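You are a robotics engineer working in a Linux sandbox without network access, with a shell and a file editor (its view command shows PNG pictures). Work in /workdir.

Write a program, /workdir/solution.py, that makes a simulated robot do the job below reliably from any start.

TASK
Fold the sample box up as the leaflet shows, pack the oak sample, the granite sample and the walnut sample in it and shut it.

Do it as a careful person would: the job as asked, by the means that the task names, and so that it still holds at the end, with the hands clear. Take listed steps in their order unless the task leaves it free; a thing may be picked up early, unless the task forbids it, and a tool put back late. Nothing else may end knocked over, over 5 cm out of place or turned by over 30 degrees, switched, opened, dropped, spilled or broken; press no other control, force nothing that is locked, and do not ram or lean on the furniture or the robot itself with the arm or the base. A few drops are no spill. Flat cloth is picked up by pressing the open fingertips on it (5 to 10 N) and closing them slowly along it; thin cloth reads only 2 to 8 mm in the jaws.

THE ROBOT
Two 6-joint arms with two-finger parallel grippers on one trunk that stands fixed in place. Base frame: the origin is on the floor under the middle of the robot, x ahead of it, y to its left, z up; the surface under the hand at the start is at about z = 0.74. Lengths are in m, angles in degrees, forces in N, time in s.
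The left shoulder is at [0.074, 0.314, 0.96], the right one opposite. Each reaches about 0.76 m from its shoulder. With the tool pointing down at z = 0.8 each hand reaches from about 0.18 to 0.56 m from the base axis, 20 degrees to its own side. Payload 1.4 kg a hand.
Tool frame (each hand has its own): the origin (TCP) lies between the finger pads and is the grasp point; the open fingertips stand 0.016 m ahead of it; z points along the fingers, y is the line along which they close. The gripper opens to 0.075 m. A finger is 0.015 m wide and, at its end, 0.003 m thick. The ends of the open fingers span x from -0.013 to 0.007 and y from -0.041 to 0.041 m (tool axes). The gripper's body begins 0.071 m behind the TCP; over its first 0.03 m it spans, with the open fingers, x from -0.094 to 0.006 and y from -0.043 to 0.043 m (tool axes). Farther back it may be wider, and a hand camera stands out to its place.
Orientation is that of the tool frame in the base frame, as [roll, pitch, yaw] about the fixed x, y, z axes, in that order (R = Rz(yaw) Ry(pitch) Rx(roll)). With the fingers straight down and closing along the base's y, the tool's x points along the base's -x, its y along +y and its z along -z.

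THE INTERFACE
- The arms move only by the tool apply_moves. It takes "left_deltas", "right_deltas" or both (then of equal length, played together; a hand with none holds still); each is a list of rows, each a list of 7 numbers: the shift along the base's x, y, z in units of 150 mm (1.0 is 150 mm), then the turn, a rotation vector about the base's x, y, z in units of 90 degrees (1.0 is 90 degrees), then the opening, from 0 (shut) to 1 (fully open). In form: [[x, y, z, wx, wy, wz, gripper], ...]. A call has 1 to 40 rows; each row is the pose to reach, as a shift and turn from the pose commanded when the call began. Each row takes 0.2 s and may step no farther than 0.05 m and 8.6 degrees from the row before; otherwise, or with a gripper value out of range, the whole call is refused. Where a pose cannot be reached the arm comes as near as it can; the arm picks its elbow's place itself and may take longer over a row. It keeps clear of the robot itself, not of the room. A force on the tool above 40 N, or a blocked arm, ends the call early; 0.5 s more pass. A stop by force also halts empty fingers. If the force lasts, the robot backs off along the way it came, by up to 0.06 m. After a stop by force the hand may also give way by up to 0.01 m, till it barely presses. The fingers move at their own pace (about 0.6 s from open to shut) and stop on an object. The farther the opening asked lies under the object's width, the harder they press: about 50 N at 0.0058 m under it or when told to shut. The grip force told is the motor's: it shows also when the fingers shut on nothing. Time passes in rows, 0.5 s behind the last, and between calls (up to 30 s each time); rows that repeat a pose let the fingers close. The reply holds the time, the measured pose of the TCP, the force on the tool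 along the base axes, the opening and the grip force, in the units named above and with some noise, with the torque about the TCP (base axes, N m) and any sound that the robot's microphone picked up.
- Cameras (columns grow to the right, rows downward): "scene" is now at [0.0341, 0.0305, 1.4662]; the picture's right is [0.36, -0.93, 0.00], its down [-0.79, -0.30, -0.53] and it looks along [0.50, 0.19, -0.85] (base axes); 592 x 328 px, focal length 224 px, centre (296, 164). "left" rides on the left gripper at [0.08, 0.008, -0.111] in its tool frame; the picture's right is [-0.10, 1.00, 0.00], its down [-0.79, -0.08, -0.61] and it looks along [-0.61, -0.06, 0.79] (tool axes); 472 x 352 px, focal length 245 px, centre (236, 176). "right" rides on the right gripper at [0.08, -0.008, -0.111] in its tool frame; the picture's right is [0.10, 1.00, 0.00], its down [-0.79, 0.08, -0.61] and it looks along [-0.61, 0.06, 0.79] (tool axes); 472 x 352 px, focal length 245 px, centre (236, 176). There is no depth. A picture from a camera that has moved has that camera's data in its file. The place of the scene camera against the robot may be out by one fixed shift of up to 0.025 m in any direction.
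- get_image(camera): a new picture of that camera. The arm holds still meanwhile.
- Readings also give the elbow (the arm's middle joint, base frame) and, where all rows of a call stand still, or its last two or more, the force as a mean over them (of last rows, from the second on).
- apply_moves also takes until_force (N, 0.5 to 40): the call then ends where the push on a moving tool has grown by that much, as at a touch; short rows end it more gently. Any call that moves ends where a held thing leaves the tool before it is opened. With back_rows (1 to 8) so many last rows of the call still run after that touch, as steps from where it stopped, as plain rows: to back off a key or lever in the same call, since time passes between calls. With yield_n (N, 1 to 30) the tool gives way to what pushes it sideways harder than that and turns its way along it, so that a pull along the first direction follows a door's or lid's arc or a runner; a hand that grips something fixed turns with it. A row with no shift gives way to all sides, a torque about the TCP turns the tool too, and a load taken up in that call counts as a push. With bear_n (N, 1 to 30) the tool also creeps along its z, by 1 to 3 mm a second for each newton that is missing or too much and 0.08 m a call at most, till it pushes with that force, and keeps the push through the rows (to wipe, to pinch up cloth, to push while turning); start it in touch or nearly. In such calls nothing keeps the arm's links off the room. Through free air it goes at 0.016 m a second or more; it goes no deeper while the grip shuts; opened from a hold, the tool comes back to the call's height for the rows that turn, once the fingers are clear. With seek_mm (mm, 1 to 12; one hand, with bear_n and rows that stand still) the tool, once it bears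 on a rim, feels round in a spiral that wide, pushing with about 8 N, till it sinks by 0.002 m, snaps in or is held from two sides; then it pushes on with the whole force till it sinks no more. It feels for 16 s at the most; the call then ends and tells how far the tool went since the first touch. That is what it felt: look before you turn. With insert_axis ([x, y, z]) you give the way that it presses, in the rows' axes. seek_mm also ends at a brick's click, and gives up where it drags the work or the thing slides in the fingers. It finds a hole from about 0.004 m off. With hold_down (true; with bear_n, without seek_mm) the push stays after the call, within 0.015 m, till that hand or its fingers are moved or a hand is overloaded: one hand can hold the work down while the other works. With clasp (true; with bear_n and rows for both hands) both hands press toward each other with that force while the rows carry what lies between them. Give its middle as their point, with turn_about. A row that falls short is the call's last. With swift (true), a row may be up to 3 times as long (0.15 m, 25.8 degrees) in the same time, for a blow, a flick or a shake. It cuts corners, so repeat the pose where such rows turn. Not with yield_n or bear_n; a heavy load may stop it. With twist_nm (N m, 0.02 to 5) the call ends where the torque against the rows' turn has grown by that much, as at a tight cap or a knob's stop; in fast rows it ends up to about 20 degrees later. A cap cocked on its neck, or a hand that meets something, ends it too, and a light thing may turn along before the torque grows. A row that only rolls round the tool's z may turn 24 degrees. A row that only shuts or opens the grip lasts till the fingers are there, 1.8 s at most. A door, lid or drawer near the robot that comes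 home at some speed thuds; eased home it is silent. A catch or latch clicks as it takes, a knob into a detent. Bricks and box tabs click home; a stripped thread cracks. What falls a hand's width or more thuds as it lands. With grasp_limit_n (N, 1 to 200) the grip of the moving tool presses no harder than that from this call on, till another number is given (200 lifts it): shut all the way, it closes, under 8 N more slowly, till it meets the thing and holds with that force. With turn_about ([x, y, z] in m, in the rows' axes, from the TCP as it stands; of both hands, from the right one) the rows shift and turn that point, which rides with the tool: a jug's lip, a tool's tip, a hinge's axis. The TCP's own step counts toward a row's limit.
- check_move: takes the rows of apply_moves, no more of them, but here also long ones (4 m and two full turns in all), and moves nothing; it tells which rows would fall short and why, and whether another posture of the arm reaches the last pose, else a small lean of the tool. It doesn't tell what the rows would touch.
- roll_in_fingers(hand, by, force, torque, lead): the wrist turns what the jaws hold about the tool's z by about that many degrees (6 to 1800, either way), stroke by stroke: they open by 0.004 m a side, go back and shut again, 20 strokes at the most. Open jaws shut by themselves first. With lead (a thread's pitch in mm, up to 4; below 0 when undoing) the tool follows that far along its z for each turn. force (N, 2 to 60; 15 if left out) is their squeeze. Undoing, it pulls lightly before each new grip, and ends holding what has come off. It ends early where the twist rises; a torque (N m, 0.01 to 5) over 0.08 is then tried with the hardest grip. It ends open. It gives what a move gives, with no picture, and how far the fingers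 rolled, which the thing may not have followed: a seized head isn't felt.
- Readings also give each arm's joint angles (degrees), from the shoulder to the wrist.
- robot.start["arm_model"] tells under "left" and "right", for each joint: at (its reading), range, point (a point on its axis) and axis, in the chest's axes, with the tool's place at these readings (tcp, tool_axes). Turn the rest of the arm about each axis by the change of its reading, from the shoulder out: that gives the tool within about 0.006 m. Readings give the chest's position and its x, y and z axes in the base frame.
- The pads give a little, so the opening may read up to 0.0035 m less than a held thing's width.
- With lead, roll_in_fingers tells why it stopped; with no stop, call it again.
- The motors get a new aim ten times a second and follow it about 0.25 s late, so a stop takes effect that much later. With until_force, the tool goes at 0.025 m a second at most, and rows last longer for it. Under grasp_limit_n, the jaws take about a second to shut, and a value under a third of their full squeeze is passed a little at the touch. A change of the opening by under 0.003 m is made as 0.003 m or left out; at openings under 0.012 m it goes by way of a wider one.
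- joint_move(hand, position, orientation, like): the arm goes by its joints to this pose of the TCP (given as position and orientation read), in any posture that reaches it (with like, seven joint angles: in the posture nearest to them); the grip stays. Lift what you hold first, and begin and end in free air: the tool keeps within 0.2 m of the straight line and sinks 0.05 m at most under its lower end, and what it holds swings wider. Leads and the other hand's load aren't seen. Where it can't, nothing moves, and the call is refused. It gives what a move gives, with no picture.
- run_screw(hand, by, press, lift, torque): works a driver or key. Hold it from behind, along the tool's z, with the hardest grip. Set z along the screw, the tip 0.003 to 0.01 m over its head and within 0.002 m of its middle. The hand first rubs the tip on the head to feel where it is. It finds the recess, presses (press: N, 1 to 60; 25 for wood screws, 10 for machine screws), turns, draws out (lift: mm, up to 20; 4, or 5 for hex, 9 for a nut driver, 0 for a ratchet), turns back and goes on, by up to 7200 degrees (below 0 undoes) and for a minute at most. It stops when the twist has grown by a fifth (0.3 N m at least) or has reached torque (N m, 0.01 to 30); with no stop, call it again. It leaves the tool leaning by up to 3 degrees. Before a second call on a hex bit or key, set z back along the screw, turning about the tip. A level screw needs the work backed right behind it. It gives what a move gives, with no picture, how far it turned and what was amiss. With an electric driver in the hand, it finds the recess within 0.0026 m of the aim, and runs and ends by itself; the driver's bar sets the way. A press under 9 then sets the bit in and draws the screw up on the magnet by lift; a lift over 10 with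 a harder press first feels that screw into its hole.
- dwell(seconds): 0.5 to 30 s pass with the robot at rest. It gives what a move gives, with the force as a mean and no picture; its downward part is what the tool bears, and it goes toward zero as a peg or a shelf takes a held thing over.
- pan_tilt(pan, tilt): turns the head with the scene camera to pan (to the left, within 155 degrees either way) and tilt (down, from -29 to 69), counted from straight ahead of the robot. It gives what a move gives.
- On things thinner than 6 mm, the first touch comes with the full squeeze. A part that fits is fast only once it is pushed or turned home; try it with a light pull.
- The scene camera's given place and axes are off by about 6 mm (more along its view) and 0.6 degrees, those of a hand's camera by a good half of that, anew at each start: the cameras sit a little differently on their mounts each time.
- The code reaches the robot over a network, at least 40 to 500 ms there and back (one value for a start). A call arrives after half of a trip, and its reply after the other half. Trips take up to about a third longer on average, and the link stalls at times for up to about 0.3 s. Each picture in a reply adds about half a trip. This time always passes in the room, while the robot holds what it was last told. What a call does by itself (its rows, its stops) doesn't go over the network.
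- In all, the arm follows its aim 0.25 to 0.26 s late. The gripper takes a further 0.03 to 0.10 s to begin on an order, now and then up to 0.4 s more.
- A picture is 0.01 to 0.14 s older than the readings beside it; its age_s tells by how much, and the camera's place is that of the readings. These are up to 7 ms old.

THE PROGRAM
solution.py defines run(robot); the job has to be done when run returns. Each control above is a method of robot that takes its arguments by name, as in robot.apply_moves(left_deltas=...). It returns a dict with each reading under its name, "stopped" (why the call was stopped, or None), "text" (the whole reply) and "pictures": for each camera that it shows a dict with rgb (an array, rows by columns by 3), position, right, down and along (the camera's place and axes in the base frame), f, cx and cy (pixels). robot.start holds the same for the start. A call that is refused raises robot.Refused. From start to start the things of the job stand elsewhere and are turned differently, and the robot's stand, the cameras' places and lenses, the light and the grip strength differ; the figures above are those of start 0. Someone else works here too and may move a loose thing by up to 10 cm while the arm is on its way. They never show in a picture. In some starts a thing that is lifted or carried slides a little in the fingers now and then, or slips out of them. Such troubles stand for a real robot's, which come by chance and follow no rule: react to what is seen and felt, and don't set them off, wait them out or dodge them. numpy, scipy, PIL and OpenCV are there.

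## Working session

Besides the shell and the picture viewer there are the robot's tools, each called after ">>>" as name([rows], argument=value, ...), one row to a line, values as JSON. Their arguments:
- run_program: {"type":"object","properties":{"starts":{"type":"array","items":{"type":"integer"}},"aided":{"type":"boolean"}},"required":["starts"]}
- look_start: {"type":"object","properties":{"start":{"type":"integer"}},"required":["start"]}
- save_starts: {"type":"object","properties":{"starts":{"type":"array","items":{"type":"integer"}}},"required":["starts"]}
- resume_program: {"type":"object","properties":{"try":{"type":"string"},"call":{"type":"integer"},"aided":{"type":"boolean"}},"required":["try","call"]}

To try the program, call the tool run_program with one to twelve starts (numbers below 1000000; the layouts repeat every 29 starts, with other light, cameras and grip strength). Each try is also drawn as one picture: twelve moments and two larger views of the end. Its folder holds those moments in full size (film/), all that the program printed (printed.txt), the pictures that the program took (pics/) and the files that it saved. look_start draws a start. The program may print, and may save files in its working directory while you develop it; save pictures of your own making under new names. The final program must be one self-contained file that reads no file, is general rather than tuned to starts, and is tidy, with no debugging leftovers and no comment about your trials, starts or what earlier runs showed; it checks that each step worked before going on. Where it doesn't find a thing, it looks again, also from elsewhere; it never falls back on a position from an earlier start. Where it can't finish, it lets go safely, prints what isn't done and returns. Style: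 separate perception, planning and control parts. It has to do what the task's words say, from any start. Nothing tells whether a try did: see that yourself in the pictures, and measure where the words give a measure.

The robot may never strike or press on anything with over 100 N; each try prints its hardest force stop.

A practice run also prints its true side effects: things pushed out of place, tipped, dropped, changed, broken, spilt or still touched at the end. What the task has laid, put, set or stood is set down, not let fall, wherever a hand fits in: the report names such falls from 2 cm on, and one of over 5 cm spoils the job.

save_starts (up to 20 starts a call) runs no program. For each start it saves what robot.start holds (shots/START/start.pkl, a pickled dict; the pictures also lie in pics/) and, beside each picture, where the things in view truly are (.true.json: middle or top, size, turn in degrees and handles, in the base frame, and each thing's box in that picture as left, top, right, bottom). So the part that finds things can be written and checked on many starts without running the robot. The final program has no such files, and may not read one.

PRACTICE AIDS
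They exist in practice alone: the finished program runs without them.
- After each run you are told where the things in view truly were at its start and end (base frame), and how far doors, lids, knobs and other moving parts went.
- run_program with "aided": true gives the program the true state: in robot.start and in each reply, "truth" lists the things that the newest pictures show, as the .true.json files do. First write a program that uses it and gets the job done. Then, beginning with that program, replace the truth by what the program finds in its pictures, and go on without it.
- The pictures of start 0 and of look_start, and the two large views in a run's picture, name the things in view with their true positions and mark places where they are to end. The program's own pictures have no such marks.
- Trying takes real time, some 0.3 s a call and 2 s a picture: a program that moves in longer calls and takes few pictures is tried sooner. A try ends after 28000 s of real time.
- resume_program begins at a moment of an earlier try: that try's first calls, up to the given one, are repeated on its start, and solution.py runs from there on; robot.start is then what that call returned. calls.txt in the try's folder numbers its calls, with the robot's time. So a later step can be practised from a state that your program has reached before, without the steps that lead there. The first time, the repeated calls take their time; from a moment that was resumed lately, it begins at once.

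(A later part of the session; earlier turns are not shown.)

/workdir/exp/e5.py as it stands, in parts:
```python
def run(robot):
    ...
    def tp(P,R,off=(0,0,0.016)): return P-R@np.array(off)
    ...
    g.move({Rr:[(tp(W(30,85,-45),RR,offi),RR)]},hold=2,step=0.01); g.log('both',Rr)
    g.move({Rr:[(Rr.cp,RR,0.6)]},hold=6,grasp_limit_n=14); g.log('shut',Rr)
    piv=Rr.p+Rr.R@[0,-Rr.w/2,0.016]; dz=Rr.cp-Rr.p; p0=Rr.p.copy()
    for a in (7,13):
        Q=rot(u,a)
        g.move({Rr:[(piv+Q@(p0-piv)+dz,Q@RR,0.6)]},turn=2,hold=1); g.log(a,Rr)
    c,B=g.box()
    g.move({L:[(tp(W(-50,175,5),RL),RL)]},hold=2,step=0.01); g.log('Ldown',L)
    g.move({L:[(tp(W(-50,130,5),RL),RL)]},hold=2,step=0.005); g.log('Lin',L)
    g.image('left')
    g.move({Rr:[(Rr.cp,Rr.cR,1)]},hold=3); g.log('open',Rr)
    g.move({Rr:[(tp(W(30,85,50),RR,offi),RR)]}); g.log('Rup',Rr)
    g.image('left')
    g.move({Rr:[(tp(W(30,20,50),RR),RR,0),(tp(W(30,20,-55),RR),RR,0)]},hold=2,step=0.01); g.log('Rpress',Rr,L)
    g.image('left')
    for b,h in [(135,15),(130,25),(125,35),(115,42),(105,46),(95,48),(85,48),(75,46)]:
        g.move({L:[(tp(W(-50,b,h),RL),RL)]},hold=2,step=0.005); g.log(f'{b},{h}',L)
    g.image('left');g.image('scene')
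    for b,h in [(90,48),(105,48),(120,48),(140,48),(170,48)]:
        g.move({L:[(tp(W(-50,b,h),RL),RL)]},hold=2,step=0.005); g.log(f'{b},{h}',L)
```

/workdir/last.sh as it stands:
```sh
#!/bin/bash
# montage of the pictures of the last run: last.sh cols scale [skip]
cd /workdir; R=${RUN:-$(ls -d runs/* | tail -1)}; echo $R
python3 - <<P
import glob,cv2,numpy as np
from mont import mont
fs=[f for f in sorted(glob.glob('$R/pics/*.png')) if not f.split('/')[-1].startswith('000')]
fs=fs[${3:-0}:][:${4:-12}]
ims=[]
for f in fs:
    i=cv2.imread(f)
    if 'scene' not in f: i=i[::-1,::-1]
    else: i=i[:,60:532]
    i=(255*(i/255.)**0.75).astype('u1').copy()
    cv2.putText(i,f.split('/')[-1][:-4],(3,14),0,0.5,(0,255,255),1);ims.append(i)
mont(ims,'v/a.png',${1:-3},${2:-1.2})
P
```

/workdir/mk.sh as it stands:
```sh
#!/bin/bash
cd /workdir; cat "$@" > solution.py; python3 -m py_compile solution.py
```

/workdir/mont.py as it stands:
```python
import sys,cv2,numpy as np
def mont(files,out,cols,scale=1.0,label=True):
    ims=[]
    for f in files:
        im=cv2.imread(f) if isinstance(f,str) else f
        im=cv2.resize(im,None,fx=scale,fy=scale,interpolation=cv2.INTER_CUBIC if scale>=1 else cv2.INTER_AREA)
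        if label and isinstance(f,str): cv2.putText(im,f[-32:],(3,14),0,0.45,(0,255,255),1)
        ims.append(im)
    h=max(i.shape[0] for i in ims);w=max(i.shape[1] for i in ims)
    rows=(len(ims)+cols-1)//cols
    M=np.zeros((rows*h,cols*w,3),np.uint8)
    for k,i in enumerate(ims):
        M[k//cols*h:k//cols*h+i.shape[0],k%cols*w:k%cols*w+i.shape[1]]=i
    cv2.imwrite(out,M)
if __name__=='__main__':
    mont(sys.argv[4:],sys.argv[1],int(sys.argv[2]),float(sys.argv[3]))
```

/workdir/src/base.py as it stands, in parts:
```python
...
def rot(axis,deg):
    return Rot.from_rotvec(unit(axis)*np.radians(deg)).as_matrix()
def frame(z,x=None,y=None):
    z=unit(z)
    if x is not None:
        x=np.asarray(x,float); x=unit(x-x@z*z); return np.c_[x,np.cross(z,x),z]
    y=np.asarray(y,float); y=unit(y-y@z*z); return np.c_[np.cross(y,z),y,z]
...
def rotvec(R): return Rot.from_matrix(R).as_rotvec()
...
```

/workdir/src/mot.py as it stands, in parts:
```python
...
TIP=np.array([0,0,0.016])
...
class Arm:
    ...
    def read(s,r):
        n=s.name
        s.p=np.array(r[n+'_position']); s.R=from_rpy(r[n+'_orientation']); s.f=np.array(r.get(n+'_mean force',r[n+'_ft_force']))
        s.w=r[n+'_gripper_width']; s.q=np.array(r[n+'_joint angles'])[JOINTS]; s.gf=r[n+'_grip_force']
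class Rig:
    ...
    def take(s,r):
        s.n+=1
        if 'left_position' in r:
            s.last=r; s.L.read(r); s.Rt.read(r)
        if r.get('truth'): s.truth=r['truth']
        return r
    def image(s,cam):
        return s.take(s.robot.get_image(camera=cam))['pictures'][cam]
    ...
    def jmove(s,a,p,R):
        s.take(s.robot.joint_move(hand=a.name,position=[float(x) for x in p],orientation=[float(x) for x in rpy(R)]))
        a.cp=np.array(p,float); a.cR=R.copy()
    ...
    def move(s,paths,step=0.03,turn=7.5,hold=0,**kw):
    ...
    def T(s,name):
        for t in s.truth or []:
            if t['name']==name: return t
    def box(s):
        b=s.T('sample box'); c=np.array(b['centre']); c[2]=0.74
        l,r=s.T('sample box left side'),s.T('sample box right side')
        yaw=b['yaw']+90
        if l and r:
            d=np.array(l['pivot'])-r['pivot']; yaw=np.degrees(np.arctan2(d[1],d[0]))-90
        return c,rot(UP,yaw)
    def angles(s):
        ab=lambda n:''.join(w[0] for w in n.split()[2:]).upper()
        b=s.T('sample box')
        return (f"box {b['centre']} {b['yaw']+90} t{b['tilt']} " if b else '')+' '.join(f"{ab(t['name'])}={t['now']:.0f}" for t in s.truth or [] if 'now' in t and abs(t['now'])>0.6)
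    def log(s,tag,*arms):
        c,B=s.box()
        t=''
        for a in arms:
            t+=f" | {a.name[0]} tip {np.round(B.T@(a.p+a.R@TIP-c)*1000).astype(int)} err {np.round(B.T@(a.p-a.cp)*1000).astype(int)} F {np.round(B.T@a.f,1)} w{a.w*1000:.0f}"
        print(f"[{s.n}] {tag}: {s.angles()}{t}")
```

>>> resume_program(try="runs/007_start4", call=3, aided=true)

```text
start 4: the program ran to its end; ended at 65 s after 30 calls; force stops 0; side effects: sample box is still touched; picture: runs/012_start4/film.png
truly, at the start (base frame, m): sample box middle [0.455, -0.202, 0.741], turned -80.0 degrees; oak sample middle [0.58, 0.24, 0.758], turned -178.0 degrees; sample box inside top [0.456, -0.201, 0.743], turned -80.0 degrees; granite sample middle [0.583, 0.134, 0.758], turned -178.0 degrees; walnut sample middle [0.587, 0.028, 0.758], turned -178.0 degrees; sample box front wall middle [0.355, -0.219, 0.741], turned to -0.0 degrees (shut 90.0, open 0.0); sample box wall top middle [0.327, -0.223, 0.741], turned to -0.0 degrees (shut 90.0, open 0.0); sample box inner wall middle [0.301, -0.228, 0.741], turned to -0.0 degrees (shut 90.0, open 0.0); orange work t-shirt middle [0.387, 0.173, 0.751], its own corners (two of the hem, then the upper outer ends) [[0.342, 0.33, 0.749], [0.434, 0.33, 0.75], [0.487, 0.228, 0.75], [0.286, 0.228, 0.75]], the middle of its top edge [0.387, 0.356, 0.742], 28% lying open; sample box right front ear middle [0.375, -0.343, 0.741], turned to -0.0 degrees (shut 90.0, open 0.0); sample box right side middle [0.476, -0.326, 0.741], turned to 0.0 degrees (shut 90.0, open 0.0); sample box left front ear middle [0.332, -0.095, 0.741], turned to -0.0 degrees (shut 90.0, open 0.0); sample box left side middle [0.433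, -0.077, 0.741], turned to 0.0 degrees (shut 90.0, open 0.0); sample box back wall middle [0.555, -0.184, 0.741], turned to -0.0 degrees (shut 90.0, open 0.0); sample box right back ear middle [0.575, -0.309, 0.741], turned to 0.0 degrees (shut 90.0, open 0.0); sample box left back ear middle [0.533, -0.06, 0.741], turned to 0.0 degrees (shut 90.0, open 0.0)
truly, at the end (base frame, m): sample box middle [0.459, -0.21, 0.741], turned -79.0 degrees; oak sample middle [0.58, 0.24, 0.758], turned -178.0 degrees; sample box inside top [0.461, -0.21, 0.743], turned -79.0 degrees; granite sample middle [0.583, 0.134, 0.758], turned -178.0 degrees; walnut sample middle [0.587, 0.028, 0.758], turned -178.0 degrees; sample box back wall middle [0.559, -0.191, 0.742], turned to 0.0 degrees (shut 90.0, open 0.0); sample box left side middle [0.435, -0.086, 0.742], turned to 0.9 degrees (shut 90.0, open 0.0); sample box left front ear middle [0.335, -0.106, 0.742], turned to 0.0 degrees (shut 90.0, open 0.0); sample box left back ear middle [0.534, -0.067, 0.742], turned to 1.1 degrees (shut 90.0, open 0.0); sample box front wall middle [0.36, -0.229, 0.742], turned to 0.0 degrees (shut 90.0, open 0.0); sample box wall top middle [0.333, -0.234, 0.742], turned to -0.0 degrees (shut 90.0, open 0.0); sample box lid middle [0.653, -0.173, 0.742], turned to -0.0 degrees (shut 90.0, open 0.0); sample box right side middle [0.483, -0.334, 0.742], turned to 0.0 degrees (shut 90.0, open 0.0); sample box right back ear middle [0.582, -0.315, 0.742], turned to 1.3 degrees (shut 90.0, open 0.0); sample box left lid wing middle [0.634, -0.058, 0.742], turned to 0.0 degrees (shut 90.0, open 0.0); sample box inner wall middle [0.306, -0.24, 0.742], turned to -0.0 degrees (shut 90.0, open 0.0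)
truly, parts that move: sample box front wall turns from 90 (shut) to 0 (open) degrees: -0 at the start, -0 to -0 on the way, 0 at the end; sample box wall top turns from 90 (shut) to 0 (open) degrees: -0 at the start, -0 to -0 on the way, -0 at the end; sample box inner wall turns from 90 (shut) to 0 (open) degrees: -0 at the start, -0 to -0 on the way, -0 at the end; sample box right front ear turns from 90 (shut) to 0 (open) degrees: -0 at the start, -0 to -0 on the way, -0 at the end; sample box right side turns from 90 (shut) to 0 (open) degrees: 0 at the start, 0 to 0 on the way, 0 at the end; sample box left front ear turns from 90 (shut) to 0 (open) degrees: -0 at the start, -0 to -0 on the way, 0 at the end; sample box left side turns from 90 (shut) to 0 (open) degrees: 0 at the start, 0 to 13 on the way, 0.9 at the end; sample box back wall turns from 90 (shut) to 0 (open) degrees: -0 at the start, -0 to -0 on the way, 0 at the end
197, 0.741] 10.0 t0  | r tip [ 33 127   1] err [ 2  9 48] F [ 1.8  1.9 15.4] w52
[6] 7: box [0.454, -0.197, 0.741] 10.0 t0 LS=6 | r tip [ 34 127   3] err [ 2  9 47] F [ 4.1  3.2 16. ] w52
[7] 13: box [0.454, -0.197, 0.741] 10.0 t0 LS=13 | r tip [ 34 126   6] err [ 3  9 48] F [ 2.1  3.  16.1] w52
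[8] Ldown: box [0.454, -0.197, 0.741] 10.0 t0 LS=13 | l tip [-49 176  11] err [1 2 6] F [-1.9  4.3  5.8] w0
[9] Lin: box [0.454, -0.197, 0.741] 10.0 t0 LS=13 | l tip [-43 136  12] err [7 6 7] F [-2.   7.9  5.3] w0
[11] open: box [0.458, -0.207, 0.742] 11.0 t0 LS=1 LBE=1 | r tip [ 33 139  12] err [ 3 12 54] F [1.6 0.5 0.6] w75
[12] Rup: box [0.458, -0.208, 0.742] 11.0 t0 LS=1 LBE=1 | r tip [ 32 134  51] err [1 1 3] F [-7.2 -3.3 -0.7] w75
[14] Rpress: box [0.459, -0.21, 0.741] 11.0 t0 LS=1 LBE=1 RBE=1 | r tip [32 43  0] err [ 4  9 55] F [-6.3  0.6 18.7] w1 | l tip [-48 146  12] err [2 2 7] F [-2.   4.3  4. ] w0
[16] 135,15: box [0.459, -0.21, 0.741] 11.0 t0 LS=1 LBE=1 RBE=1 | l tip [-49 147  13] err [ 2 -2 -2] F [ 2.5 -2.4 -4.1] w0
[17] 130,25: box [0.459, -0.21, 0.741] 11.0 t0 LS=1 LBE=1 RBE=1 | l tip [-50 148  19] err [ 0  3 -6] F [ 1.4 -0.3 -3.6] w0
[18] 125,35: box [0.459, -0.21, 0.741] 11.0 t0 LS=1 LBE=1 RBE=1 | l tip [-53 144  27] err [-3  5 -8] F [-0.4  1.2 -3.2] w0
[19] 115,42: box [0.459, -0.21, 0.741] 11.0 t0 LS=1 LBE=1 RBE=1 | l tip [-53 134  34] err [-2  4 -8] F [-0.5  1.  -3.2] w0
[20] 105,46: box [0.459, -0.21, 0.741] 11.0 t0 LS=1 LBE=1 RBE=1 | l tip [-53 123  39] err [-3  4 -7] F [-1.   1.8 -1.7] w0
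[21] 95,48: box [0.459, -0.21, 0.741] 11.0 t0 LS=1 LBE=1 RBE=1 | l tip [-51 112  48] err [0 2 0] F [-2.   3.7  0.8] w0
[22] 85,48: box [0.459, -0.21, 0.741] 11.0 t0 LS=1 LBE=1 RBE=1 | l tip [-49 100  54] err [1 1 6] F [-2.4  4.3  1.9] w0
[23] 75,46: box [0.459, -0.21, 0.741] 11.0 t0 LS=1 LBE=1 RBE=1 | l tip [-50  91  50] err [1 1 4] F [-2.4  4.4  2. ] w0
[26] 90,48: box [0.459, -0.21, 0.741] 11.0 t0 LS=1 LBE=1 RBE=1 | l tip [-52 106  39] err [-2  1 -9] F [ 2.2 -3.5 -3.4] w0
[27] 105,48: box [0.459, -0.21, 0.741] 11.0 t0 LS=1 LBE=1 RBE=1 | l tip [-52 120  40] err [-1  0 -7] F [ 2.1 -3.9 -2.8] w0
[28] 120,48: box [0.459, -0.21, 0.741] 11.0 t0 LS=1 LBE=1 RBE=1 | l tip [-53 135  41] err [-2  0 -7] F [ 2.5 -4.  -3.3] w0
[29] 140,48: box [0.459, -0.21, 0.741] 11.0 t0 LS=1 LBE=1 RBE=1 | l tip [-51 156  41] err [-2  1 -6] F [ 2.3 -3.6 -2.8] w0
[30] 170,48: box [0.459, -0.21, 0.741] 11.0 t0 LS=1 LBE=1 RBE=1 | l tip [-51 186  42] err [-1  1 -6] F [ 1.9 -3.6 -3. ] w0
```

```bash
cd /workdir; python3 - <<'E'
s=open('exp/e5.py').read()
s=s.replace("g.move({Rr:[(Rr.cp,Rr.cR,1)]},hold=3); g.log('open',Rr)","g.move({Rr:[(Rr.cp+[0,0,0.03]+0.012*v,Rr.cR,0.7),(Rr.cp+[0,0,0.04]+0.02*v,Rr.cR,1)]},hold=3); g.log('open',Rr)")
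s=s.replace("(tp(W(-50,130,5),RL),RL)","(tp(W(-50,122,5),RL),RL)")
s=s.replace("g.move({Rr:[(tp(W(30,85,50),RR,offi),RR)]})","g.move({Rr:[(tp(W(30,100,50),RR,offi),RR)]})")
s=s.replace("(135,15),(130,25),","(128,15),(128,25),").replace("(75,46)]","(75,46),(65,40)]").replace("[(90,48),","[(80,45),(90,48),")
s=s.replace("    g.image('left')\n","",2)
open('exp/e5.py','w').write(s)
E
./mk.sh src/base.py src/mot.py exp/e5.py
```

```text
(no output)
```

>>> resume_program(try="runs/007_start4", call=3, aided=true)

```text
start 4: the program ran to its end; ended at 67 s after 30 calls; force stops 0; side effects: sample box is still touched; picture: runs/013_start4/film.png
truly, at the start (base frame, m): sample box middle [0.455, -0.202, 0.741], turned -80.0 degrees; oak sample middle [0.58, 0.24, 0.758], turned -178.0 degrees; sample box inside top [0.456, -0.201, 0.743], turned -80.0 degrees; granite sample middle [0.583, 0.134, 0.758], turned -178.0 degrees; walnut sample middle [0.587, 0.028, 0.758], turned -178.0 degrees; sample box front wall middle [0.355, -0.219, 0.741], turned to -0.0 degrees (shut 90.0, open 0.0); sample box wall top middle [0.327, -0.223, 0.741], turned to -0.0 degrees (shut 90.0, open 0.0); sample box inner wall middle [0.301, -0.228, 0.741], turned to -0.0 degrees (shut 90.0, open 0.0); orange work t-shirt middle [0.387, 0.173, 0.751], its own corners (two of the hem, then the upper outer ends) [[0.342, 0.33, 0.749], [0.434, 0.33, 0.75], [0.487, 0.228, 0.75], [0.286, 0.228, 0.75]], the middle of its top edge [0.387, 0.356, 0.742], 28% lying open; sample box right front ear middle [0.375, -0.343, 0.741], turned to -0.0 degrees (shut 90.0, open 0.0); sample box right side middle [0.476, -0.326, 0.741], turned to 0.0 degrees (shut 90.0,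 open 0.0); sample box left front ear middle [0.332, -0.095, 0.741], turned to -0.0 degrees (shut 90.0, open 0.0); sample box left side middle [0.433, -0.077, 0.741], turned to 0.0 degrees (shut 90.0, open 0.0); sample box back wall middle [0.555, -0.184, 0.741], turned to -0.0 degrees (shut 90.0, open 0.0); sample box right back ear middle [0.575, -0.309, 0.741], turned to 0.0 degrees (shut 90.0, open 0.0); sample box left back ear middle [0.533, -0.06, 0.741], turned to 0.0 degrees (shut 90.0, open 0.0)
truly, at the end (base frame, m): sample box middle [0.462, -0.213, 0.741], turned -77.0 degrees; oak sample middle [0.58, 0.24, 0.758], turned -178.0 degrees; sample box inside top [0.464, -0.213, 0.743], turned -77.0 degrees; granite sample middle [0.583, 0.134, 0.758], turned -178.0 degrees; walnut sample middle [0.587, 0.028, 0.758], turned -178.0 degrees; sample box back wall middle [0.561, -0.191, 0.742], turned to 0.0 degrees (shut 90.0, open 0.0); sample box left side middle [0.434, -0.09, 0.742], turned to 1.0 degrees (shut 90.0, open 0.0); sample box left front ear middle [0.334, -0.113, 0.742], turned to 0.0 degrees (shut 90.0, open 0.0); sample box left back ear middle [0.533, -0.069, 0.742], turned to 0.5 degrees (shut 90.0, open 0.0); sample box front wall middle [0.363, -0.235, 0.742], turned to 0.0 degrees (shut 90.0, open 0.0); sample box wall top middle [0.336, -0.242, 0.742], turned to -0.0 degrees (shut 90.0, open 0.0); sample box lid middle [0.654, -0.17, 0.742], turned to -0.0 degrees (shut 90.0, open 0.0); sample box right side middle [0.489, -0.337, 0.742], turned to 0.1 degrees (shut 90.0, open 0.0); sample box right back ear middle [0.588, -0.314, 0.742], turned to 0.8 degrees (shut 90.0, open 0.0); sample box left lid wing middle [0.632, -0.057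, 0.742], turned to 0.0 degrees (shut 90.0, open 0.0); sample box inner wall middle [0.309, -0.248, 0.742], turned to -0.0 degrees (shut 90.0, open 0.0)
truly, parts that move: sample box front wall turns from 90 (shut) to 0 (open) degrees: -0 at the start, -0 to -0 on the way, 0 at the end; sample box wall top turns from 90 (shut) to 0 (open) degrees: -0 at the start, -0 to -0 on the way, -0 at the end; sample box inner wall turns from 90 (shut) to 0 (open) degrees: -0 at the start, -0 to -0 on the way, -0 at the end; sample box right front ear turns from 90 (shut) to 0 (open) degrees: -0 at the start, -0 to -0 on the way, -0 at the end; sample box right side turns from 90 (shut) to 0 (open) degrees: 0 at the start, 0 to 0.1 on the way, 0.1 at the end; sample box left front ear turns from 90 (shut) to 0 (open) degrees: -0 at the start, -0 to -0 on the way, 0 at the end; sample box left side turns from 90 (shut) to 0 (open) degrees: 0 at the start, 0 to 13.2 on the way, 1 at the end; sample box back wall turns from 90 (shut) to 0 (open) degrees: -0 at the start, -0 to 0.6 on the way, 0 at the end
] F [ 4.1  3.2 16. ] w52
[7] 13: box [0.454, -0.197, 0.741] 10.0 t0 LS=13 | r tip [ 34 126   6] err [ 3  9 48] F [ 2.1  3.  16.1] w52
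[8] Ldown: box [0.454, -0.197, 0.741] 10.0 t0 LS=13 | l tip [-49 177  11] err [1 2 6] F [-2.4  4.6  6.4] w0
[9] Lin: box [0.455, -0.198, 0.741] 10.0 t0 LS=13 | l tip [-43 136  12] err [ 7 13  7] F [-3.4 14.   9. ] w0
[10] open: box [0.46, -0.205, 0.742] 11.0 t0 LS=7 | r tip [ 32 146  11] err [ 3  0 13] F [-7.9 -2.8  3.7] w75
[11] Rup: box [0.461, -0.208, 0.744] 12.0 t1 LS=2 | r tip [ 32 146  50] err [ 2 -2  3] F [-10.8  -4.9   0.1] w75
[12] Rpress: box [0.462, -0.213, 0.741] 13.0 t0 LS=1 RBE=1 | r tip [31 44  0] err [ 4  7 55] F [-4.3  1.3 19.3] w0 | l tip [-44 145  12] err [4 3 7] F [-1.9  4.9  5.1] w0
[14] 128,15: box [0.462, -0.213, 0.741] 13.0 t0 LS=1 RBE=1 | l tip [-46 146  13] err [ 3 -2 -2] F [ 2.7 -2.5 -3.8] w0
[15] 128,25: box [0.462, -0.213, 0.741] 13.0 t0 LS=1 RBE=1 | l tip [-46 147  21] err [ 2  0 -4] F [ 2.1 -2.6 -3.6] w0
[16] 125,35: box [0.462, -0.213, 0.741] 13.0 t0 LS=1 RBE=1 | l tip [-48 147  29] err [ 1  2 -6] F [ 1.1 -0.2 -3.5] w0
[17] 115,42: box [0.462, -0.213, 0.741] 13.0 t0 LS=1 RBE=1 | l tip [-51 139  34] err [-2  4 -8] F [-0.4  1.9 -3.2] w0
[18] 105,46: box [0.462, -0.213, 0.741] 13.0 t0 LS=1 RBE=1 | l tip [-51 128  41] err [-1  4 -5] F [-0.8  2.1 -1.2] w0
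[19] 95,48: box [0.462, -0.213, 0.741] 13.0 t0 LS=1 RBE=1 | l tip [-51 117  48] err [-1  2  0] F [-1.9  3.7  1. ] w0
[20] 85,48: box [0.462, -0.213, 0.741] 13.0 t0 LS=1 RBE=1 | l tip [-50 105  53] err [1 0 5] F [-2.4  4.4  2.3] w0
[21] 75,46: box [0.462, -0.213, 0.741] 13.0 t0 LS=1 RBE=1 | l tip [-51  95  51] err [0 1 5] F [-2.4  5.   2.4] w0
[22] 65,40: box [0.462, -0.213, 0.741] 13.0 t0 LS=1 RBE=1 | l tip [-51  86  46] err [0 2 5] F [-2.4  4.2  2.5] w0
[25] 80,45: box [0.462, -0.213, 0.741] 13.0 t0 LS=1 RBE=1 | l tip [-52 100  37] err [-2  0 -8] F [ 2.7 -5.  -4.1] w0
[26] 90,48: box [0.462, -0.213, 0.741] 13.0 t0 LS=1 RBE=1 | l tip [-52 110  40] err [-2  1 -7] F [ 2.4 -4.7 -3.4] w0
[27] 105,48: box [0.462, -0.213, 0.741] 13.0 t0 LS=1 RBE=1 | l tip [-51 126  41] err [-1  2 -7] F [ 1.9 -4.2 -3.1] w0
[28] 120,48: box [0.462, -0.213, 0.741] 13.0 t0 LS=1 RBE=1 | l tip [-51 140  41] err [-2  0 -7] F [ 2.2 -3.9 -2.7] w0
[29] 140,48: box [0.462, -0.213, 0.741] 13.0 t0 LS=1 RBE=1 | l tip [-50 160  41] err [-2  1 -7] F [ 2.1 -3.6 -2.3] w0
[30] 170,48: box [0.462, -0.213, 0.741] 13.0 t0 LS=1 RBE=1 | l tip [-49 190  42] err [-2  0 -6] F [ 1.5 -3.2 -2. ] w0
```

```bash
cd /workdir; cat > exp/e6.py <<'E'
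def run(robot):
    g=Rig(robot);L,Rr=g.L,g.Rt
    L.g=0
    def tp(P,R,off=(0,0,0.016)): return P-R@np.array(off)
    c,B=g.box(); u,v=B[:,0],B[:,1]
    W=lambda a,b,h: c+B@np.array([a,b,h])/1000
    RL=L.cR; L.cp=L.cp-B@np.array([7,13,7])/1000
    def go(b,h):
        g.move({L:[(tp(W(-45,b,h),RL),RL)]},hold=2,step=0.005)
        e=B.T@(L.p+L.R@TIP-c)*1000
        print(b,h,g.T('sample box left side')['now'],np.round(e[1:]),np.round((B.T@L.f)[1:],1),'w',Rr.w,np.round(B.T@g.last['right_wrist_torque'],2)[0],g.T('sample box')['centre'][1])
    for b,h in [(125,20),(123,30),(118,40),(112,48),(125,35),(135,25),(145,15),(125,25),(112,45),(100,52),(90,52),(80,52),(105,50),(120,45),(135,40),(150,30)]: go(b,h)
    g.image('left')
E
./mk.sh src/base.py src/mot.py exp/e6.py; sed -n 12,13p runs/013_start4/calls.txt
```

```text
12 28.7 s apply_moves
13 30.7 s apply_moves
```

>>> resume_program(try="runs/013_start4", call=12, aided=true)

```text
start 4: the program ran to its end; ended at 60 s after 17 calls; force stops 0; side effects: sample box left side is still touched; picture: runs/014_start4/film.png
truly, at the start (base frame, m): sample box middle [0.455, -0.202, 0.741], turned -80.0 degrees; oak sample middle [0.58, 0.24, 0.758], turned -178.0 degrees; sample box inside top [0.456, -0.201, 0.743], turned -80.0 degrees; granite sample middle [0.583, 0.134, 0.758], turned -178.0 degrees; walnut sample middle [0.587, 0.028, 0.758], turned -178.0 degrees; sample box front wall middle [0.355, -0.219, 0.741], turned to -0.0 degrees (shut 90.0, open 0.0); sample box wall top middle [0.327, -0.223, 0.741], turned to -0.0 degrees (shut 90.0, open 0.0); sample box inner wall middle [0.301, -0.228, 0.741], turned to -0.0 degrees (shut 90.0, open 0.0); orange work t-shirt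 middle [0.387, 0.173, 0.751], its own corners (two of the hem, then the upper outer ends) [[0.342, 0.33, 0.749], [0.434, 0.33, 0.75], [0.487, 0.228, 0.75], [0.286, 0.228, 0.75]], the middle of its top edge [0.387, 0.356, 0.742], 28% lying open; sample box right front ear middle [0.375, -0.343, 0.741], turned to -0.0 degrees (shut 90.0, open 0.0); sample box right side middle [0.476, -0.326, 0.741], turned to 0.0 degrees (shut 90.0, open 0.0); sample box left front ear middle [0.332, -0.095, 0.741], turned to -0.0 degrees (shut 90.0, open 0.0); sample box left side middle [0.433, -0.077, 0.741], turned to 0.0 degrees (shut 90.0, open 0.0); sample box back wall middle [0.555, -0.184, 0.741], turned to -0.0 degrees (shut 90.0, open 0.0); sample box right back ear middle [0.575, -0.309, 0.741], turned to 0.0 degrees (shut 90.0, open 0.0); sample box left back ear middle [0.533, -0.06, 0.741], turned to 0.0 degrees (shut 90.0, open 0.0)
truly, at the end (base frame, m): sample box middle [0.472, -0.207, 0.741], turned -73.0 degrees; oak sample middle [0.58, 0.24, 0.758], turned -178.0 degrees; sample box inside top [0.473, -0.206, 0.743], turned -73.0 degrees; granite sample middle [0.583, 0.134, 0.758], turned -178.0 degrees; walnut sample middle [0.587, 0.028, 0.758], turned -178.0 degrees; sample box left side middle [0.434, -0.086, 0.741], turned to 0.0 degrees (shut 90.0, open 0.0); sample box left back ear middle [0.53, -0.056, 0.742], turned to 0.0 degrees (shut 90.0, open 0.0); sample box left front ear middle [0.336, -0.117, 0.742], turned to 0.0 degrees (shut 90.0, open 0.0); sample box back wall middle [0.568, -0.177, 0.742], turned to 0.0 degrees (shut 90.0, open 0.0); sample box left lid wing middle [0.628, -0.037, 0.742], turned to 0.0 degrees (shut 90.0, open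 0.0); sample box front wall middle [0.375, -0.237, 0.742], turned to -0.0 degrees (shut 90.0, open 0.0); sample box lid middle [0.66, -0.148, 0.742], turned to -0.0 degrees (shut 90.0, open 0.0); sample box wall top middle [0.348, -0.245, 0.742], turned to 0.0 degrees (shut 90.0, open 0.0); orange work t-shirt middle [0.387, 0.172, 0.751], its own corners (two of the hem, then the upper outer ends) [[0.342, 0.33, 0.748], [0.434, 0.33, 0.75], [0.487, 0.228, 0.75], [0.286, 0.228, 0.75]], the middle of its top edge [0.387, 0.356, 0.742], 28% lying open; sample box inner wall middle [0.322, -0.253, 0.742], turned to -0.0 degrees (shut 90.0, open 0.0); sample board middle [0.583, 0.134, 0.744], turned -178.0 degrees
truly, parts that move: sample box front wall turns from 90 (shut) to 0 (open) degrees: -0 at the start, -0 to -0 on the way, -0 at the end; sample box wall top turns from 90 (shut) to 0 (open) degrees: -0 at the start, -0 to -0 on the way, 0 at the end; sample box inner wall turns from 90 (shut) to 0 (open) degrees: -0 at the start, -0 to -0 on the way, -0 at the end; sample box right front ear turns from 90 (shut) to 0 (open) degrees: -0 at the start, -0 to -0 on the way, -0 at the end; sample box right side turns from 90 (shut) to 0 (open) degrees: 0 at the start, 0 to 0 on the way, 0 at the end; sample box left front ear turns from 90 (shut) to 0 (open) degrees: -0 at the start, -0 to -0 on the way, 0 at the end; sample box left side turns from 90 (shut) to 0 (open) degrees: 0 at the start, 0 to 13.4 on the way, 0 at the end; sample box back wall turns from 90 (shut) to 0 (open) degrees: -0 at the start, -0 to -0 on the way, 0 at the end
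125 20 13.4 [135.  13.] [ 5.3 -1.2] w 0.0455 -0.29 -0.198
123 30 13.4 [135.  14.] [ 1.6 -5.5] w 0.0455 -0.36 -0.198
118 40 13.4 [136.  15.] [ 2.8 -4.6] w 0.0455 -0.54 -0.198
112 48 13.4 [136.  16.] [ 2.6 -7.3] w 0.0455 -0.44 -0.198
125 35 13.4 [138.  16.] [-2.2 -2.5] w 0.0455 -0.45 -0.199
135 25 13.4 [141.  18.] [-1.2  0.5] w 0.0455 -0.45 -0.199
145 15 13.4 [143.  19.] [-0.8  2.8] w 0.0455 -0.52 -0.199
125 25 13.4 [138.  16.] [7.5 2.4] w 0.0455 -0.5 -0.199
112 45 13.3 [136.  16.] [ 5.5 -4.1] w 0.0455 -0.47 -0.199
100 52 12.3 [133.  15.] [ 7.1 -3.9] w 0.0455 -0.35 -0.2
90 52 12.0 [127.  14.] [ 8.7 -1. ] w 0.0458 -0.36 -0.203
80 52 10.7 [119.  13.] [10.4 -0.1] w 0.0461 -0.39 -0.207
105 50 8.4 [123.  17.] [-3.8 -6.3] w 0.0441 -0.36 -0.207
120 45 0.0 [120.  39.] [-3.7 -3. ] w 0.0441 -0.41 -0.207
135 40 0.0 [135.  33.] [-3.3 -3.2] w 0.0438 -0.44 -0.207
150 30 0.0 [149.  29.] [-1.8 -0.3] w 0.0438 -0.47 -0.207
```

```bash
cd /workdir; cat > exp/e7.py <<'E'
def run(robot):
    g=Rig(robot);L,Rr=g.L,g.Rt
    D=np.array([0,0,-1.])
    def tp(P,R,off=(0,0,0.016)): return P-R@np.array(off)
    c,B=g.box(); u,v=B[:,0],B[:,1]
    W=lambda a,b,h: c+B@np.array([a,b,h])/1000
    RL=frame([0.3,-0.5,-0.85],x=[-0.5,0.8,0])
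    g.move({L:[(L.cp,L.cR,0)]})
    g.jmove(L,tp(W(0,118,80),RL),RL)
    g.move({L:[(tp(W(0,118,10),RL),RL),(tp(W(-10,135,-45),RL),RL)]},hold=2,step=0.01); g.log('L',L)
    c,B=g.box(); u,v=B[:,0],B[:,1]
    off=(0,-0.0375,0.016)
    RR=rot(u,14)@frame(D,x=-u)
    g.jmove(Rr,tp(W(0,-170,60),RR,off),RR)
    g.move({Rr:[(tp(W(0,-170,-10),RR,off),RR),(tp(W(0,-112,-10),RR,off),RR),(tp(W(0,-112,0),RR,off),RR)]},hold=2,step=0.01); g.log('push',Rr)
    p0=Rr.cp.copy();piv=W(0,101.5,1.5)
    for a in (5,10,15,20,25,30,35,40,50,60,50,40,30,20,10,0):
        Q=rot(u,-a)
        g.move({Rr:[(piv+Q@(p0-piv),Q@RR)]},step=0.008,hold=1)
        b=g.T('sample box')
        print(a,'tilt',b['tilt'],g.angles()[30:],np.round((Q@B).T@Rr.f,1)[1:],np.round((Q@B).T@(Rr.p-Rr.cp)*1000)[1:],np.round(L.f,1))
        if a==40: g.image('scene')
    g.move({L:[(L.cp+[0,0,0.1],L.cR)],Rr:[(Rr.cp+[0,-0.05,0.05],Rr.cR)]}); g.log('end')
    g.take(robot.dwell(seconds=10)); g.log('end')
E
./mk.sh src/base.py src/mot.py exp/e7.py
```

```text
(no output)
```

>>> resume_program(try="runs/007_start4", call=3, aided=true)

```text
start 4: the program ran to its end; ended at 55 s after 25 calls; force stops 0; side effects: none; picture: runs/015_start4/film.png
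truly, at the start (base frame, m): sample box middle [0.455, -0.202, 0.741], turned -80.0 degrees; oak sample middle [0.58, 0.24, 0.758], turned -178.0 degrees; sample box inside top [0.456, -0.201, 0.743], turned -80.0 degrees; granite sample middle [0.583, 0.134, 0.758], turned -178.0 degrees; walnut sample middle [0.587, 0.028, 0.758], turned -178.0 degrees; sample box front wall middle [0.355, -0.219, 0.741], turned to -0.0 degrees (shut 90.0, open 0.0); sample box wall top middle [0.327, -0.223, 0.741], turned to -0.0 degrees (shut 90.0, open 0.0); sample box inner wall middle [0.301, -0.228, 0.741], turned to -0.0 degrees (shut 90.0, open 0.0); orange work t-shirt middle [0.387, 0.173, 0.751], its own corners (two of the hem, then the upper outer ends) [[0.342, 0.33, 0.749], [0.434, 0.33, 0.75], [0.487, 0.228, 0.75], [0.286, 0.228, 0.75]], the middle of its top edge [0.387, 0.356, 0.742], 28% lying open; sample box right front ear middle [0.375, -0.343, 0.741], turned to -0.0 degrees (shut 90.0, open 0.0); sample box right side middle [0.476, -0.326, 0.741], turned to 0.0 degrees (shut 90.0, open 0.0); sample box left front ear middle [0.332, -0.095, 0.741], turned to -0.0 degrees (shut 90.0, open 0.0); sample box left side middle [0.433, -0.077, 0.741], turned to 0.0 degrees (shut 90.0, open 0.0); sample box back wall middle [0.555, -0.184, 0.741], turned to -0.0 degrees (shut 90.0, open 0.0); sample box right back ear middle [0.575, -0.309, 0.741], turned to 0.0 degrees (shut 90.0, open 0.0); sample box left back ear middle [0.533, -0.06, 0.741], turned to 0.0 degrees (shut 90.0, open 0.0)
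truly, at the end (base frame, m): sample box middle [0.455, -0.204, 0.742], turned -80.0 degrees; oak sample middle [0.58, 0.24, 0.758], turned -178.0 degrees; sample box inside top [0.457, -0.204, 0.743], turned -80.0 degrees; granite sample middle [0.583, 0.134, 0.758], turned -178.0 degrees; walnut sample middle [0.587, 0.028, 0.758], turned -178.0 degrees; sample box left side middle [0.433, -0.08, 0.745], turned to 7.9 degrees (shut 90.0, open 0.0); sample box right side middle [0.478, -0.328, 0.742], turned to -0.0 degrees (shut 90.0, open 0.0); sample box left front ear middle [0.332, -0.099, 0.745], turned to 0.1 degrees (shut 90.0, open 0.0); sample box right back ear middle [0.577, -0.31, 0.742], turned to 0.1 degrees (shut 90.0, open 0.0); sample box left back ear middle [0.532, -0.063, 0.745], turned to 0.1 degrees (shut 90.0, open 0.0); sample box right front ear middle [0.377, -0.346, 0.742], turned to 0.0 degrees (shut 90.0, open 0.0); sample box front wall middle [0.356, -0.222, 0.742], turned to 0.0 degrees (shut 90.0, open 0.0); sample box back wall middle [0.555, -0.186, 0.742], turned to 0.0 degrees (shut 90.0, open 0.0); sample box wall top middle [0.328, -0.227, 0.742], turned to -0.0 degrees (shut 90.0, open 0.0); sample box right lid wing middle [0.673, -0.283, 0.742], turned to -0.0 degrees (shut 90.0, open 0.0); sample box left lid wing middle [0.632, -0.055, 0.742], turned to 1.3 degrees (shut 90.0, open 0.0)
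truly, parts that move: sample box front wall turns from 90 (shut) to 0 (open) degrees: -0 at the start, -0 to 0.3 on the way, 0 at the end; sample box wall top turns from 90 (shut) to 0 (open) degrees: -0 at the start, -0 to -0 on the way, -0 at the end; sample box inner wall turns from 90 (shut) to 0 (open) degrees: -0 at the start, -0 to -0 on the way, -0 at the end; sample box right front ear turns from 90 (shut) to 0 (open) degrees: -0 at the start, -0 to -0 on the way, 0 at the end; sample box right side turns from 90 (shut) to 0 (open) degrees: 0 at the start, -0.1 to 6.3 on the way, -0 at the end; sample box left front ear turns from 90 (shut) to 0 (open) degrees: -0 at the start, -0 to 0.1 on the way, 0.1 at the end; sample box left side turns from 90 (shut) to 0 (open) degrees: 0 at the start, 0 to 37.1 on the way, 7.9 at the end; sample box back wall turns from 90 (shut) to 0 (open) degrees: -0 at the start, -0 to 11.1 on the way, 0 at the end
[3] L: box [0.465, -0.214, 0.741] 9.0 t0  | l tip [  2 116  14] err [ 21 -31  57] F [-2.1  2.6 15.1] w0
[5] push: box [0.466, -0.215, 0.742] 9.0 t0  | r tip [   4 -109    6] err [  5 -33  -2] F [ 4.9 -7.9 -0.7] w75
5 tilt 3  t3 LS=3 BW=1 [-8.6 -1.8] [-33. -10.] [-3.7  3.3 16.6]
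10 tilt 8  t8 LS=8 RS=2 BW=2 LLW=1 [-8.  -3.1] [-32. -10.] [-3.2  3.9 16.4]
15 tilt 12  t12 LS=12 RS=3 BW=3 LLW=2 [-6.9 -3.2] [-32. -13.] [-2.8  3.3 16.1]
20 tilt 16 t16 LS=16 RS=4 BW=4 LLW=2 [-5.7 -3.9] [-32. -14.] [-4.6  3.8 16.9]
25 tilt 21  t21 LS=21 RS=5 BW=6 LLW=3 [-6.3 -3.8] [-31. -14.] [-3.1  3.3 16.3]
30 tilt 26  t26 LS=25 RS=5 BW=7 LLW=3 [-5.7 -4.6] [-31. -15.] [-3.1  4.1 15.6]
35 tilt 32  t32 LS=32 RS=6 BW=9 LLW=4 [-6.  -3.7] [-32.  -7.] [-2.9  2.2 16.4]
40 tilt 38  t38 LS=37 RS=6 BW=11 LLW=5 [-5.8 -4.6] [-32.  -6.] [-3.3  2.7 14.7]
50 tilt 1  t1 LS=1 LLW=1 [-0.5 -3.5] [-8.  0.] [-2.2  3.2 15.4]
  says: ['right hand out of reach, approached as far as the arm can: row 2 (row 2: joint 4 at its end (1 is at the shoulder); short by 0.008 m and 2.0 degrees)']
60 tilt 1  t1 LS=1 LLW=1 [-1.8 -3.5] [ -3. -24.] [-1.6  2.5 15.4]
50 tilt 1  t1 LS=1 LLW=1 [2.6 2.8] [ -2. -25.] [-3.6  2.4 15.3]
40 tilt 1  t1 LS=1 LLW=1 [0.8 1.2] [ -5. -25.] [-1.8  2.9 14.3]
30 tilt 1  t1 LS=1 LLW=1 [1.1 1.1] [-13. -18.] [-2.2  3.2 14.3]
20 tilt 1  t1 LS=1 LLW=1 [0.3 2.7] [-17. -10.] [-2.2  2.7 14.9]
10 tilt 1  t1 LS=1 LLW=1 [1.7 0.8] [-18. -11.] [-2.7  3.5 14.8]
0 tilt 0  t0 LLW=1 [4.1 5. ] [-20.   6.] [-1.5  2.6 14.3]
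[24] end: box [0.455, -0.204, 0.742] 10.0 t0 LS=8 LLW=1
[25] end: box [0.455, -0.204, 0.742] 10.0 t0 LS=8 LLW=1
```

```bash
cd /workdir; cat > exp/e8.py <<'E'
def run(robot):
    g=Rig(robot);L,Rr=g.L,g.Rt
    D=np.array([0,0,-1.]);L.g=0
    def tp(P,R,off=(0,0,0.016)): return P-R@np.array(off)
    c,B=g.box(); u,v=B[:,0],B[:,1]
    W=lambda a,b,h: c+B@np.array([a,b,h])/1000
    RL=frame([0.3,-0.5,-0.85],x=[-0.5,0.8,0])
    g.move({L:[(tp(W(0,135,40),RL),RL),(tp(W(-3,140,-5),RL),RL)]},hold=2,step=0.01); g.log('L',L)
    print(g.T('sample box right side'))
    c,B=g.box(); u,v=B[:,0],B[:,1]
    off=(0,-0.0375,0.016)
    RR=rot(u,55)@frame(D,x=-u)
    g.jmove(Rr,tp(W(-20,-175,60),RR,off),RR)
    g.move({Rr:[(tp(W(-20,-175,0),RR,off),RR),(tp(W(-20,-118,0),RR,off),RR)]},hold=2,step=0.01); g.log('in',Rr)
    g.image('right')
    g.move({Rr:[(tp(W(-20,-118,0),RR,off),RR,1)]+[(tp(W(-20,-112,3),RR,(0,-0.0375*k,0.016)),RR,k) for k in (.85,.7,.55,.4,.25,.1,0)]},hold=3,step=0.02); g.log('shut',Rr)
    g.image('right')
    g.move({L:[(L.cp+[0,0.05,0.1],L.cR)]}); g.log('free',Rr)
    c,B=g.box(); u,v=B[:,0],B[:,1]
    piv=W(0,-101.5,1.5);p0=Rr.p.copy();R0=Rr.cR
    for a in (0,10,20,30,45,60,75,90,97,90,80,70,60):
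        Q=rot(u,-a)
        g.move({Rr:[(piv+Q@(p0-piv)+[0,0,-0.02],Q@R0)]},turn=4,hold=2)
        print(a+35,g.angles(),np.round(B.T@Rr.f,1)[1:],'tq',(B.T@g.last['right_wrist_torque'])[0].round(2),'lag',np.degrees(B.T@rotvec(Rr.R@Rr.cR.T)).round(1),Rr.w)
        if a==97: g.image('right')
    g.move({Rr:[(Rr.cp+[0,0,0.02],Rr.cR,0.6)]},hold=3); g.log('open',Rr)
    g.move({Rr:[(Rr.cp+[0,0,0.1],Rr.cR,0.6)]},hold=3); g.log('open',Rr)
    g.image('right')
E
./mk.sh src/base.py src/mot.py exp/e8.py; tail -2 runs/015_start4/calls.txt
```

```text
27 43.8 s apply_moves
28 54.7 s dwell
```

>>> resume_program(try="runs/015_start4", call=27, aided=true)

```text
start 4: the program crashed; ended at 47 s after 2 calls; force stops 0; side effects: sample box left side is still touched; picture: runs/016_start4/film.png
truly, at the start (base frame, m): sample box middle [0.455, -0.202, 0.741], turned -80.0 degrees; oak sample middle [0.58, 0.24, 0.758], turned -178.0 degrees; sample box inside top [0.456, -0.201, 0.743], turned -80.0 degrees; granite sample middle [0.583, 0.134, 0.758], turned -178.0 degrees; walnut sample middle [0.587, 0.028, 0.758], turned -178.0 degrees; sample box front wall middle [0.355, -0.219, 0.741], turned to -0.0 degrees (shut 90.0, open 0.0); sample box wall top middle [0.327, -0.223, 0.741], turned to -0.0 degrees (shut 90.0, open 0.0); sample box inner wall middle [0.301, -0.228, 0.741], turned to -0.0 degrees (shut 90.0, open 0.0); orange work t-shirt middle [0.387, 0.173, 0.751], its own corners (two of the hem, then the upper outer ends) [[0.342, 0.33, 0.749], [0.434, 0.33, 0.75], [0.487, 0.228, 0.75], [0.286, 0.228, 0.75]], the middle of its top edge [0.387, 0.356, 0.742], 28% lying open; sample box right front ear middle [0.375, -0.343, 0.741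], turned to -0.0 degrees (shut 90.0, open 0.0); sample box right side middle [0.476, -0.326, 0.741], turned to 0.0 degrees (shut 90.0, open 0.0); sample box left front ear middle [0.332, -0.095, 0.741], turned to -0.0 degrees (shut 90.0, open 0.0); sample box left side middle [0.433, -0.077, 0.741], turned to 0.0 degrees (shut 90.0, open 0.0); sample box back wall middle [0.555, -0.184, 0.741], turned to -0.0 degrees (shut 90.0, open 0.0); sample box right back ear middle [0.575, -0.309, 0.741], turned to 0.0 degrees (shut 90.0, open 0.0); sample box left back ear middle [0.533, -0.06, 0.741], turned to 0.0 degrees (shut 90.0, open 0.0)
truly, at the end (base frame, m): sample box middle [0.456, -0.204, 0.744], turned -80.0 degrees; oak sample middle [0.58, 0.24, 0.758], turned -178.0 degrees; sample box inside top [0.457, -0.204, 0.745], turned -80.0 degrees; granite sample middle [0.583, 0.134, 0.758], turned -178.0 degrees; walnut sample middle [0.587, 0.028, 0.758], turned -178.0 degrees; sample box left side middle [0.433, -0.08, 0.742], turned to 1.4 degrees (shut 90.0, open 0.0); sample box right side middle [0.478, -0.328, 0.747], turned to -0.0 degrees (shut 90.0, open 0.0); sample box left back ear middle [0.532, -0.063, 0.742], turned to 0.1 degrees (shut 90.0, open 0.0); sample box left front ear middle [0.332, -0.098, 0.742], turned to 0.1 degrees (shut 90.0, open 0.0); sample box right back ear middle [0.577, -0.311, 0.747], turned to 0.1 degrees (shut 90.0, open 0.0); sample box right front ear middle [0.377, -0.346, 0.747], turned to 0.0 degrees (shut 90.0, open 0.0); sample box front wall middle [0.356, -0.222, 0.744], turned to 0.0 degrees (shut 90.0, open 0.0); sample box back wall middle [0.555, -0.186, 0.744], turned to 0.0 degrees (shut 90.0, open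 0.0); sample box wall top middle [0.328, -0.227, 0.744], turned to -0.0 degrees (shut 90.0, open 0.0); sample box left lid wing middle [0.632, -0.055, 0.742], turned to 1.3 degrees (shut 90.0, open 0.0); sample box right lid wing middle [0.673, -0.283, 0.747], turned to -0.0 degrees (shut 90.0, open 0.0)
truly, parts that move: sample box front wall turns from 90 (shut) to 0 (open) degrees: -0 at the start, -0 to 0.3 on the way, 0 at the end; sample box wall top turns from 90 (shut) to 0 (open) degrees: -0 at the start, -0 to -0 on the way, -0 at the end; sample box inner wall turns from 90 (shut) to 0 (open) degrees: -0 at the start, -0 to -0 on the way, -0 at the end; sample box right front ear turns from 90 (shut) to 0 (open) degrees: -0 at the start, -0 to -0 on the way, 0 at the end; sample box right side turns from 90 (shut) to 0 (open) degrees: 0 at the start, -0.1 to 6.3 on the way, -0 at the end; sample box left front ear turns from 90 (shut) to 0 (open) degrees: -0 at the start, -0 to 0.1 on the way, 0.1 at the end; sample box left side turns from 90 (shut) to 0 (open) degrees: 0 at the start, 0 to 37.1 on the way, 1.4 at the end; sample box back wall turns from 90 (shut) to 0 (open) degrees: -0 at the start, -0 to 11.1 on the way, 0 at the end
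[1] L: box [0.456, -0.204, 0.744] 10.0 t1 LS=2 LLW=1 | l tip [ -1 132  15] err [ 3 -8 20] F [ 0.2 -1.3  3.8] w0
{'name': 'sample box right side', 'centre': [0.478, -0.328, 0.747], 'moves': 'turns', 'axis': [-0.98, -0.18, 0.0], 'pivot': [0.473, -0.304, 0.746], 'now': -0.0, 'shut_open': [90.0, 0.0]}
Traceback (most recent call last):
  File "solution.py", line 127, in run
    g.jmove(Rr,tp(W(-20,-175,60),RR,off),RR)
    ~~~~~~~^^^^^^^^^^^^^^^^^^^^^^^^^^^^^^^^^
  File "solution.py", line 67, in jmove
    s.take(s.robot.joint_move(hand=a.name,position=[float(x) for x in p],orientation=[float(x) for x in rpy(R)]))
           ~~~~~~~~~~~~~~~~~~^^^^^^^^^^^^^^^^^^^^^^^^^^^^^^^^^^^^^^^^^^^^^^^^^^^^^^^^^^^^^^^^^^^^^^^^^^^^^^^^^^^
Refused: it found no way there; nothing moved
```

```bash
cd /workdir; ./last.sh 4 0.9
```

```text
runs/016_start4Traceback (most recent call last):
  File "<stdin>", line 12, in <module>
  File "/workdir/mont.py", line 9, in mont
    h=max(i.shape[0] for i in ims);w=max(i.shape[1] for i in ims)
ValueError: max() iterable argument is empty
```

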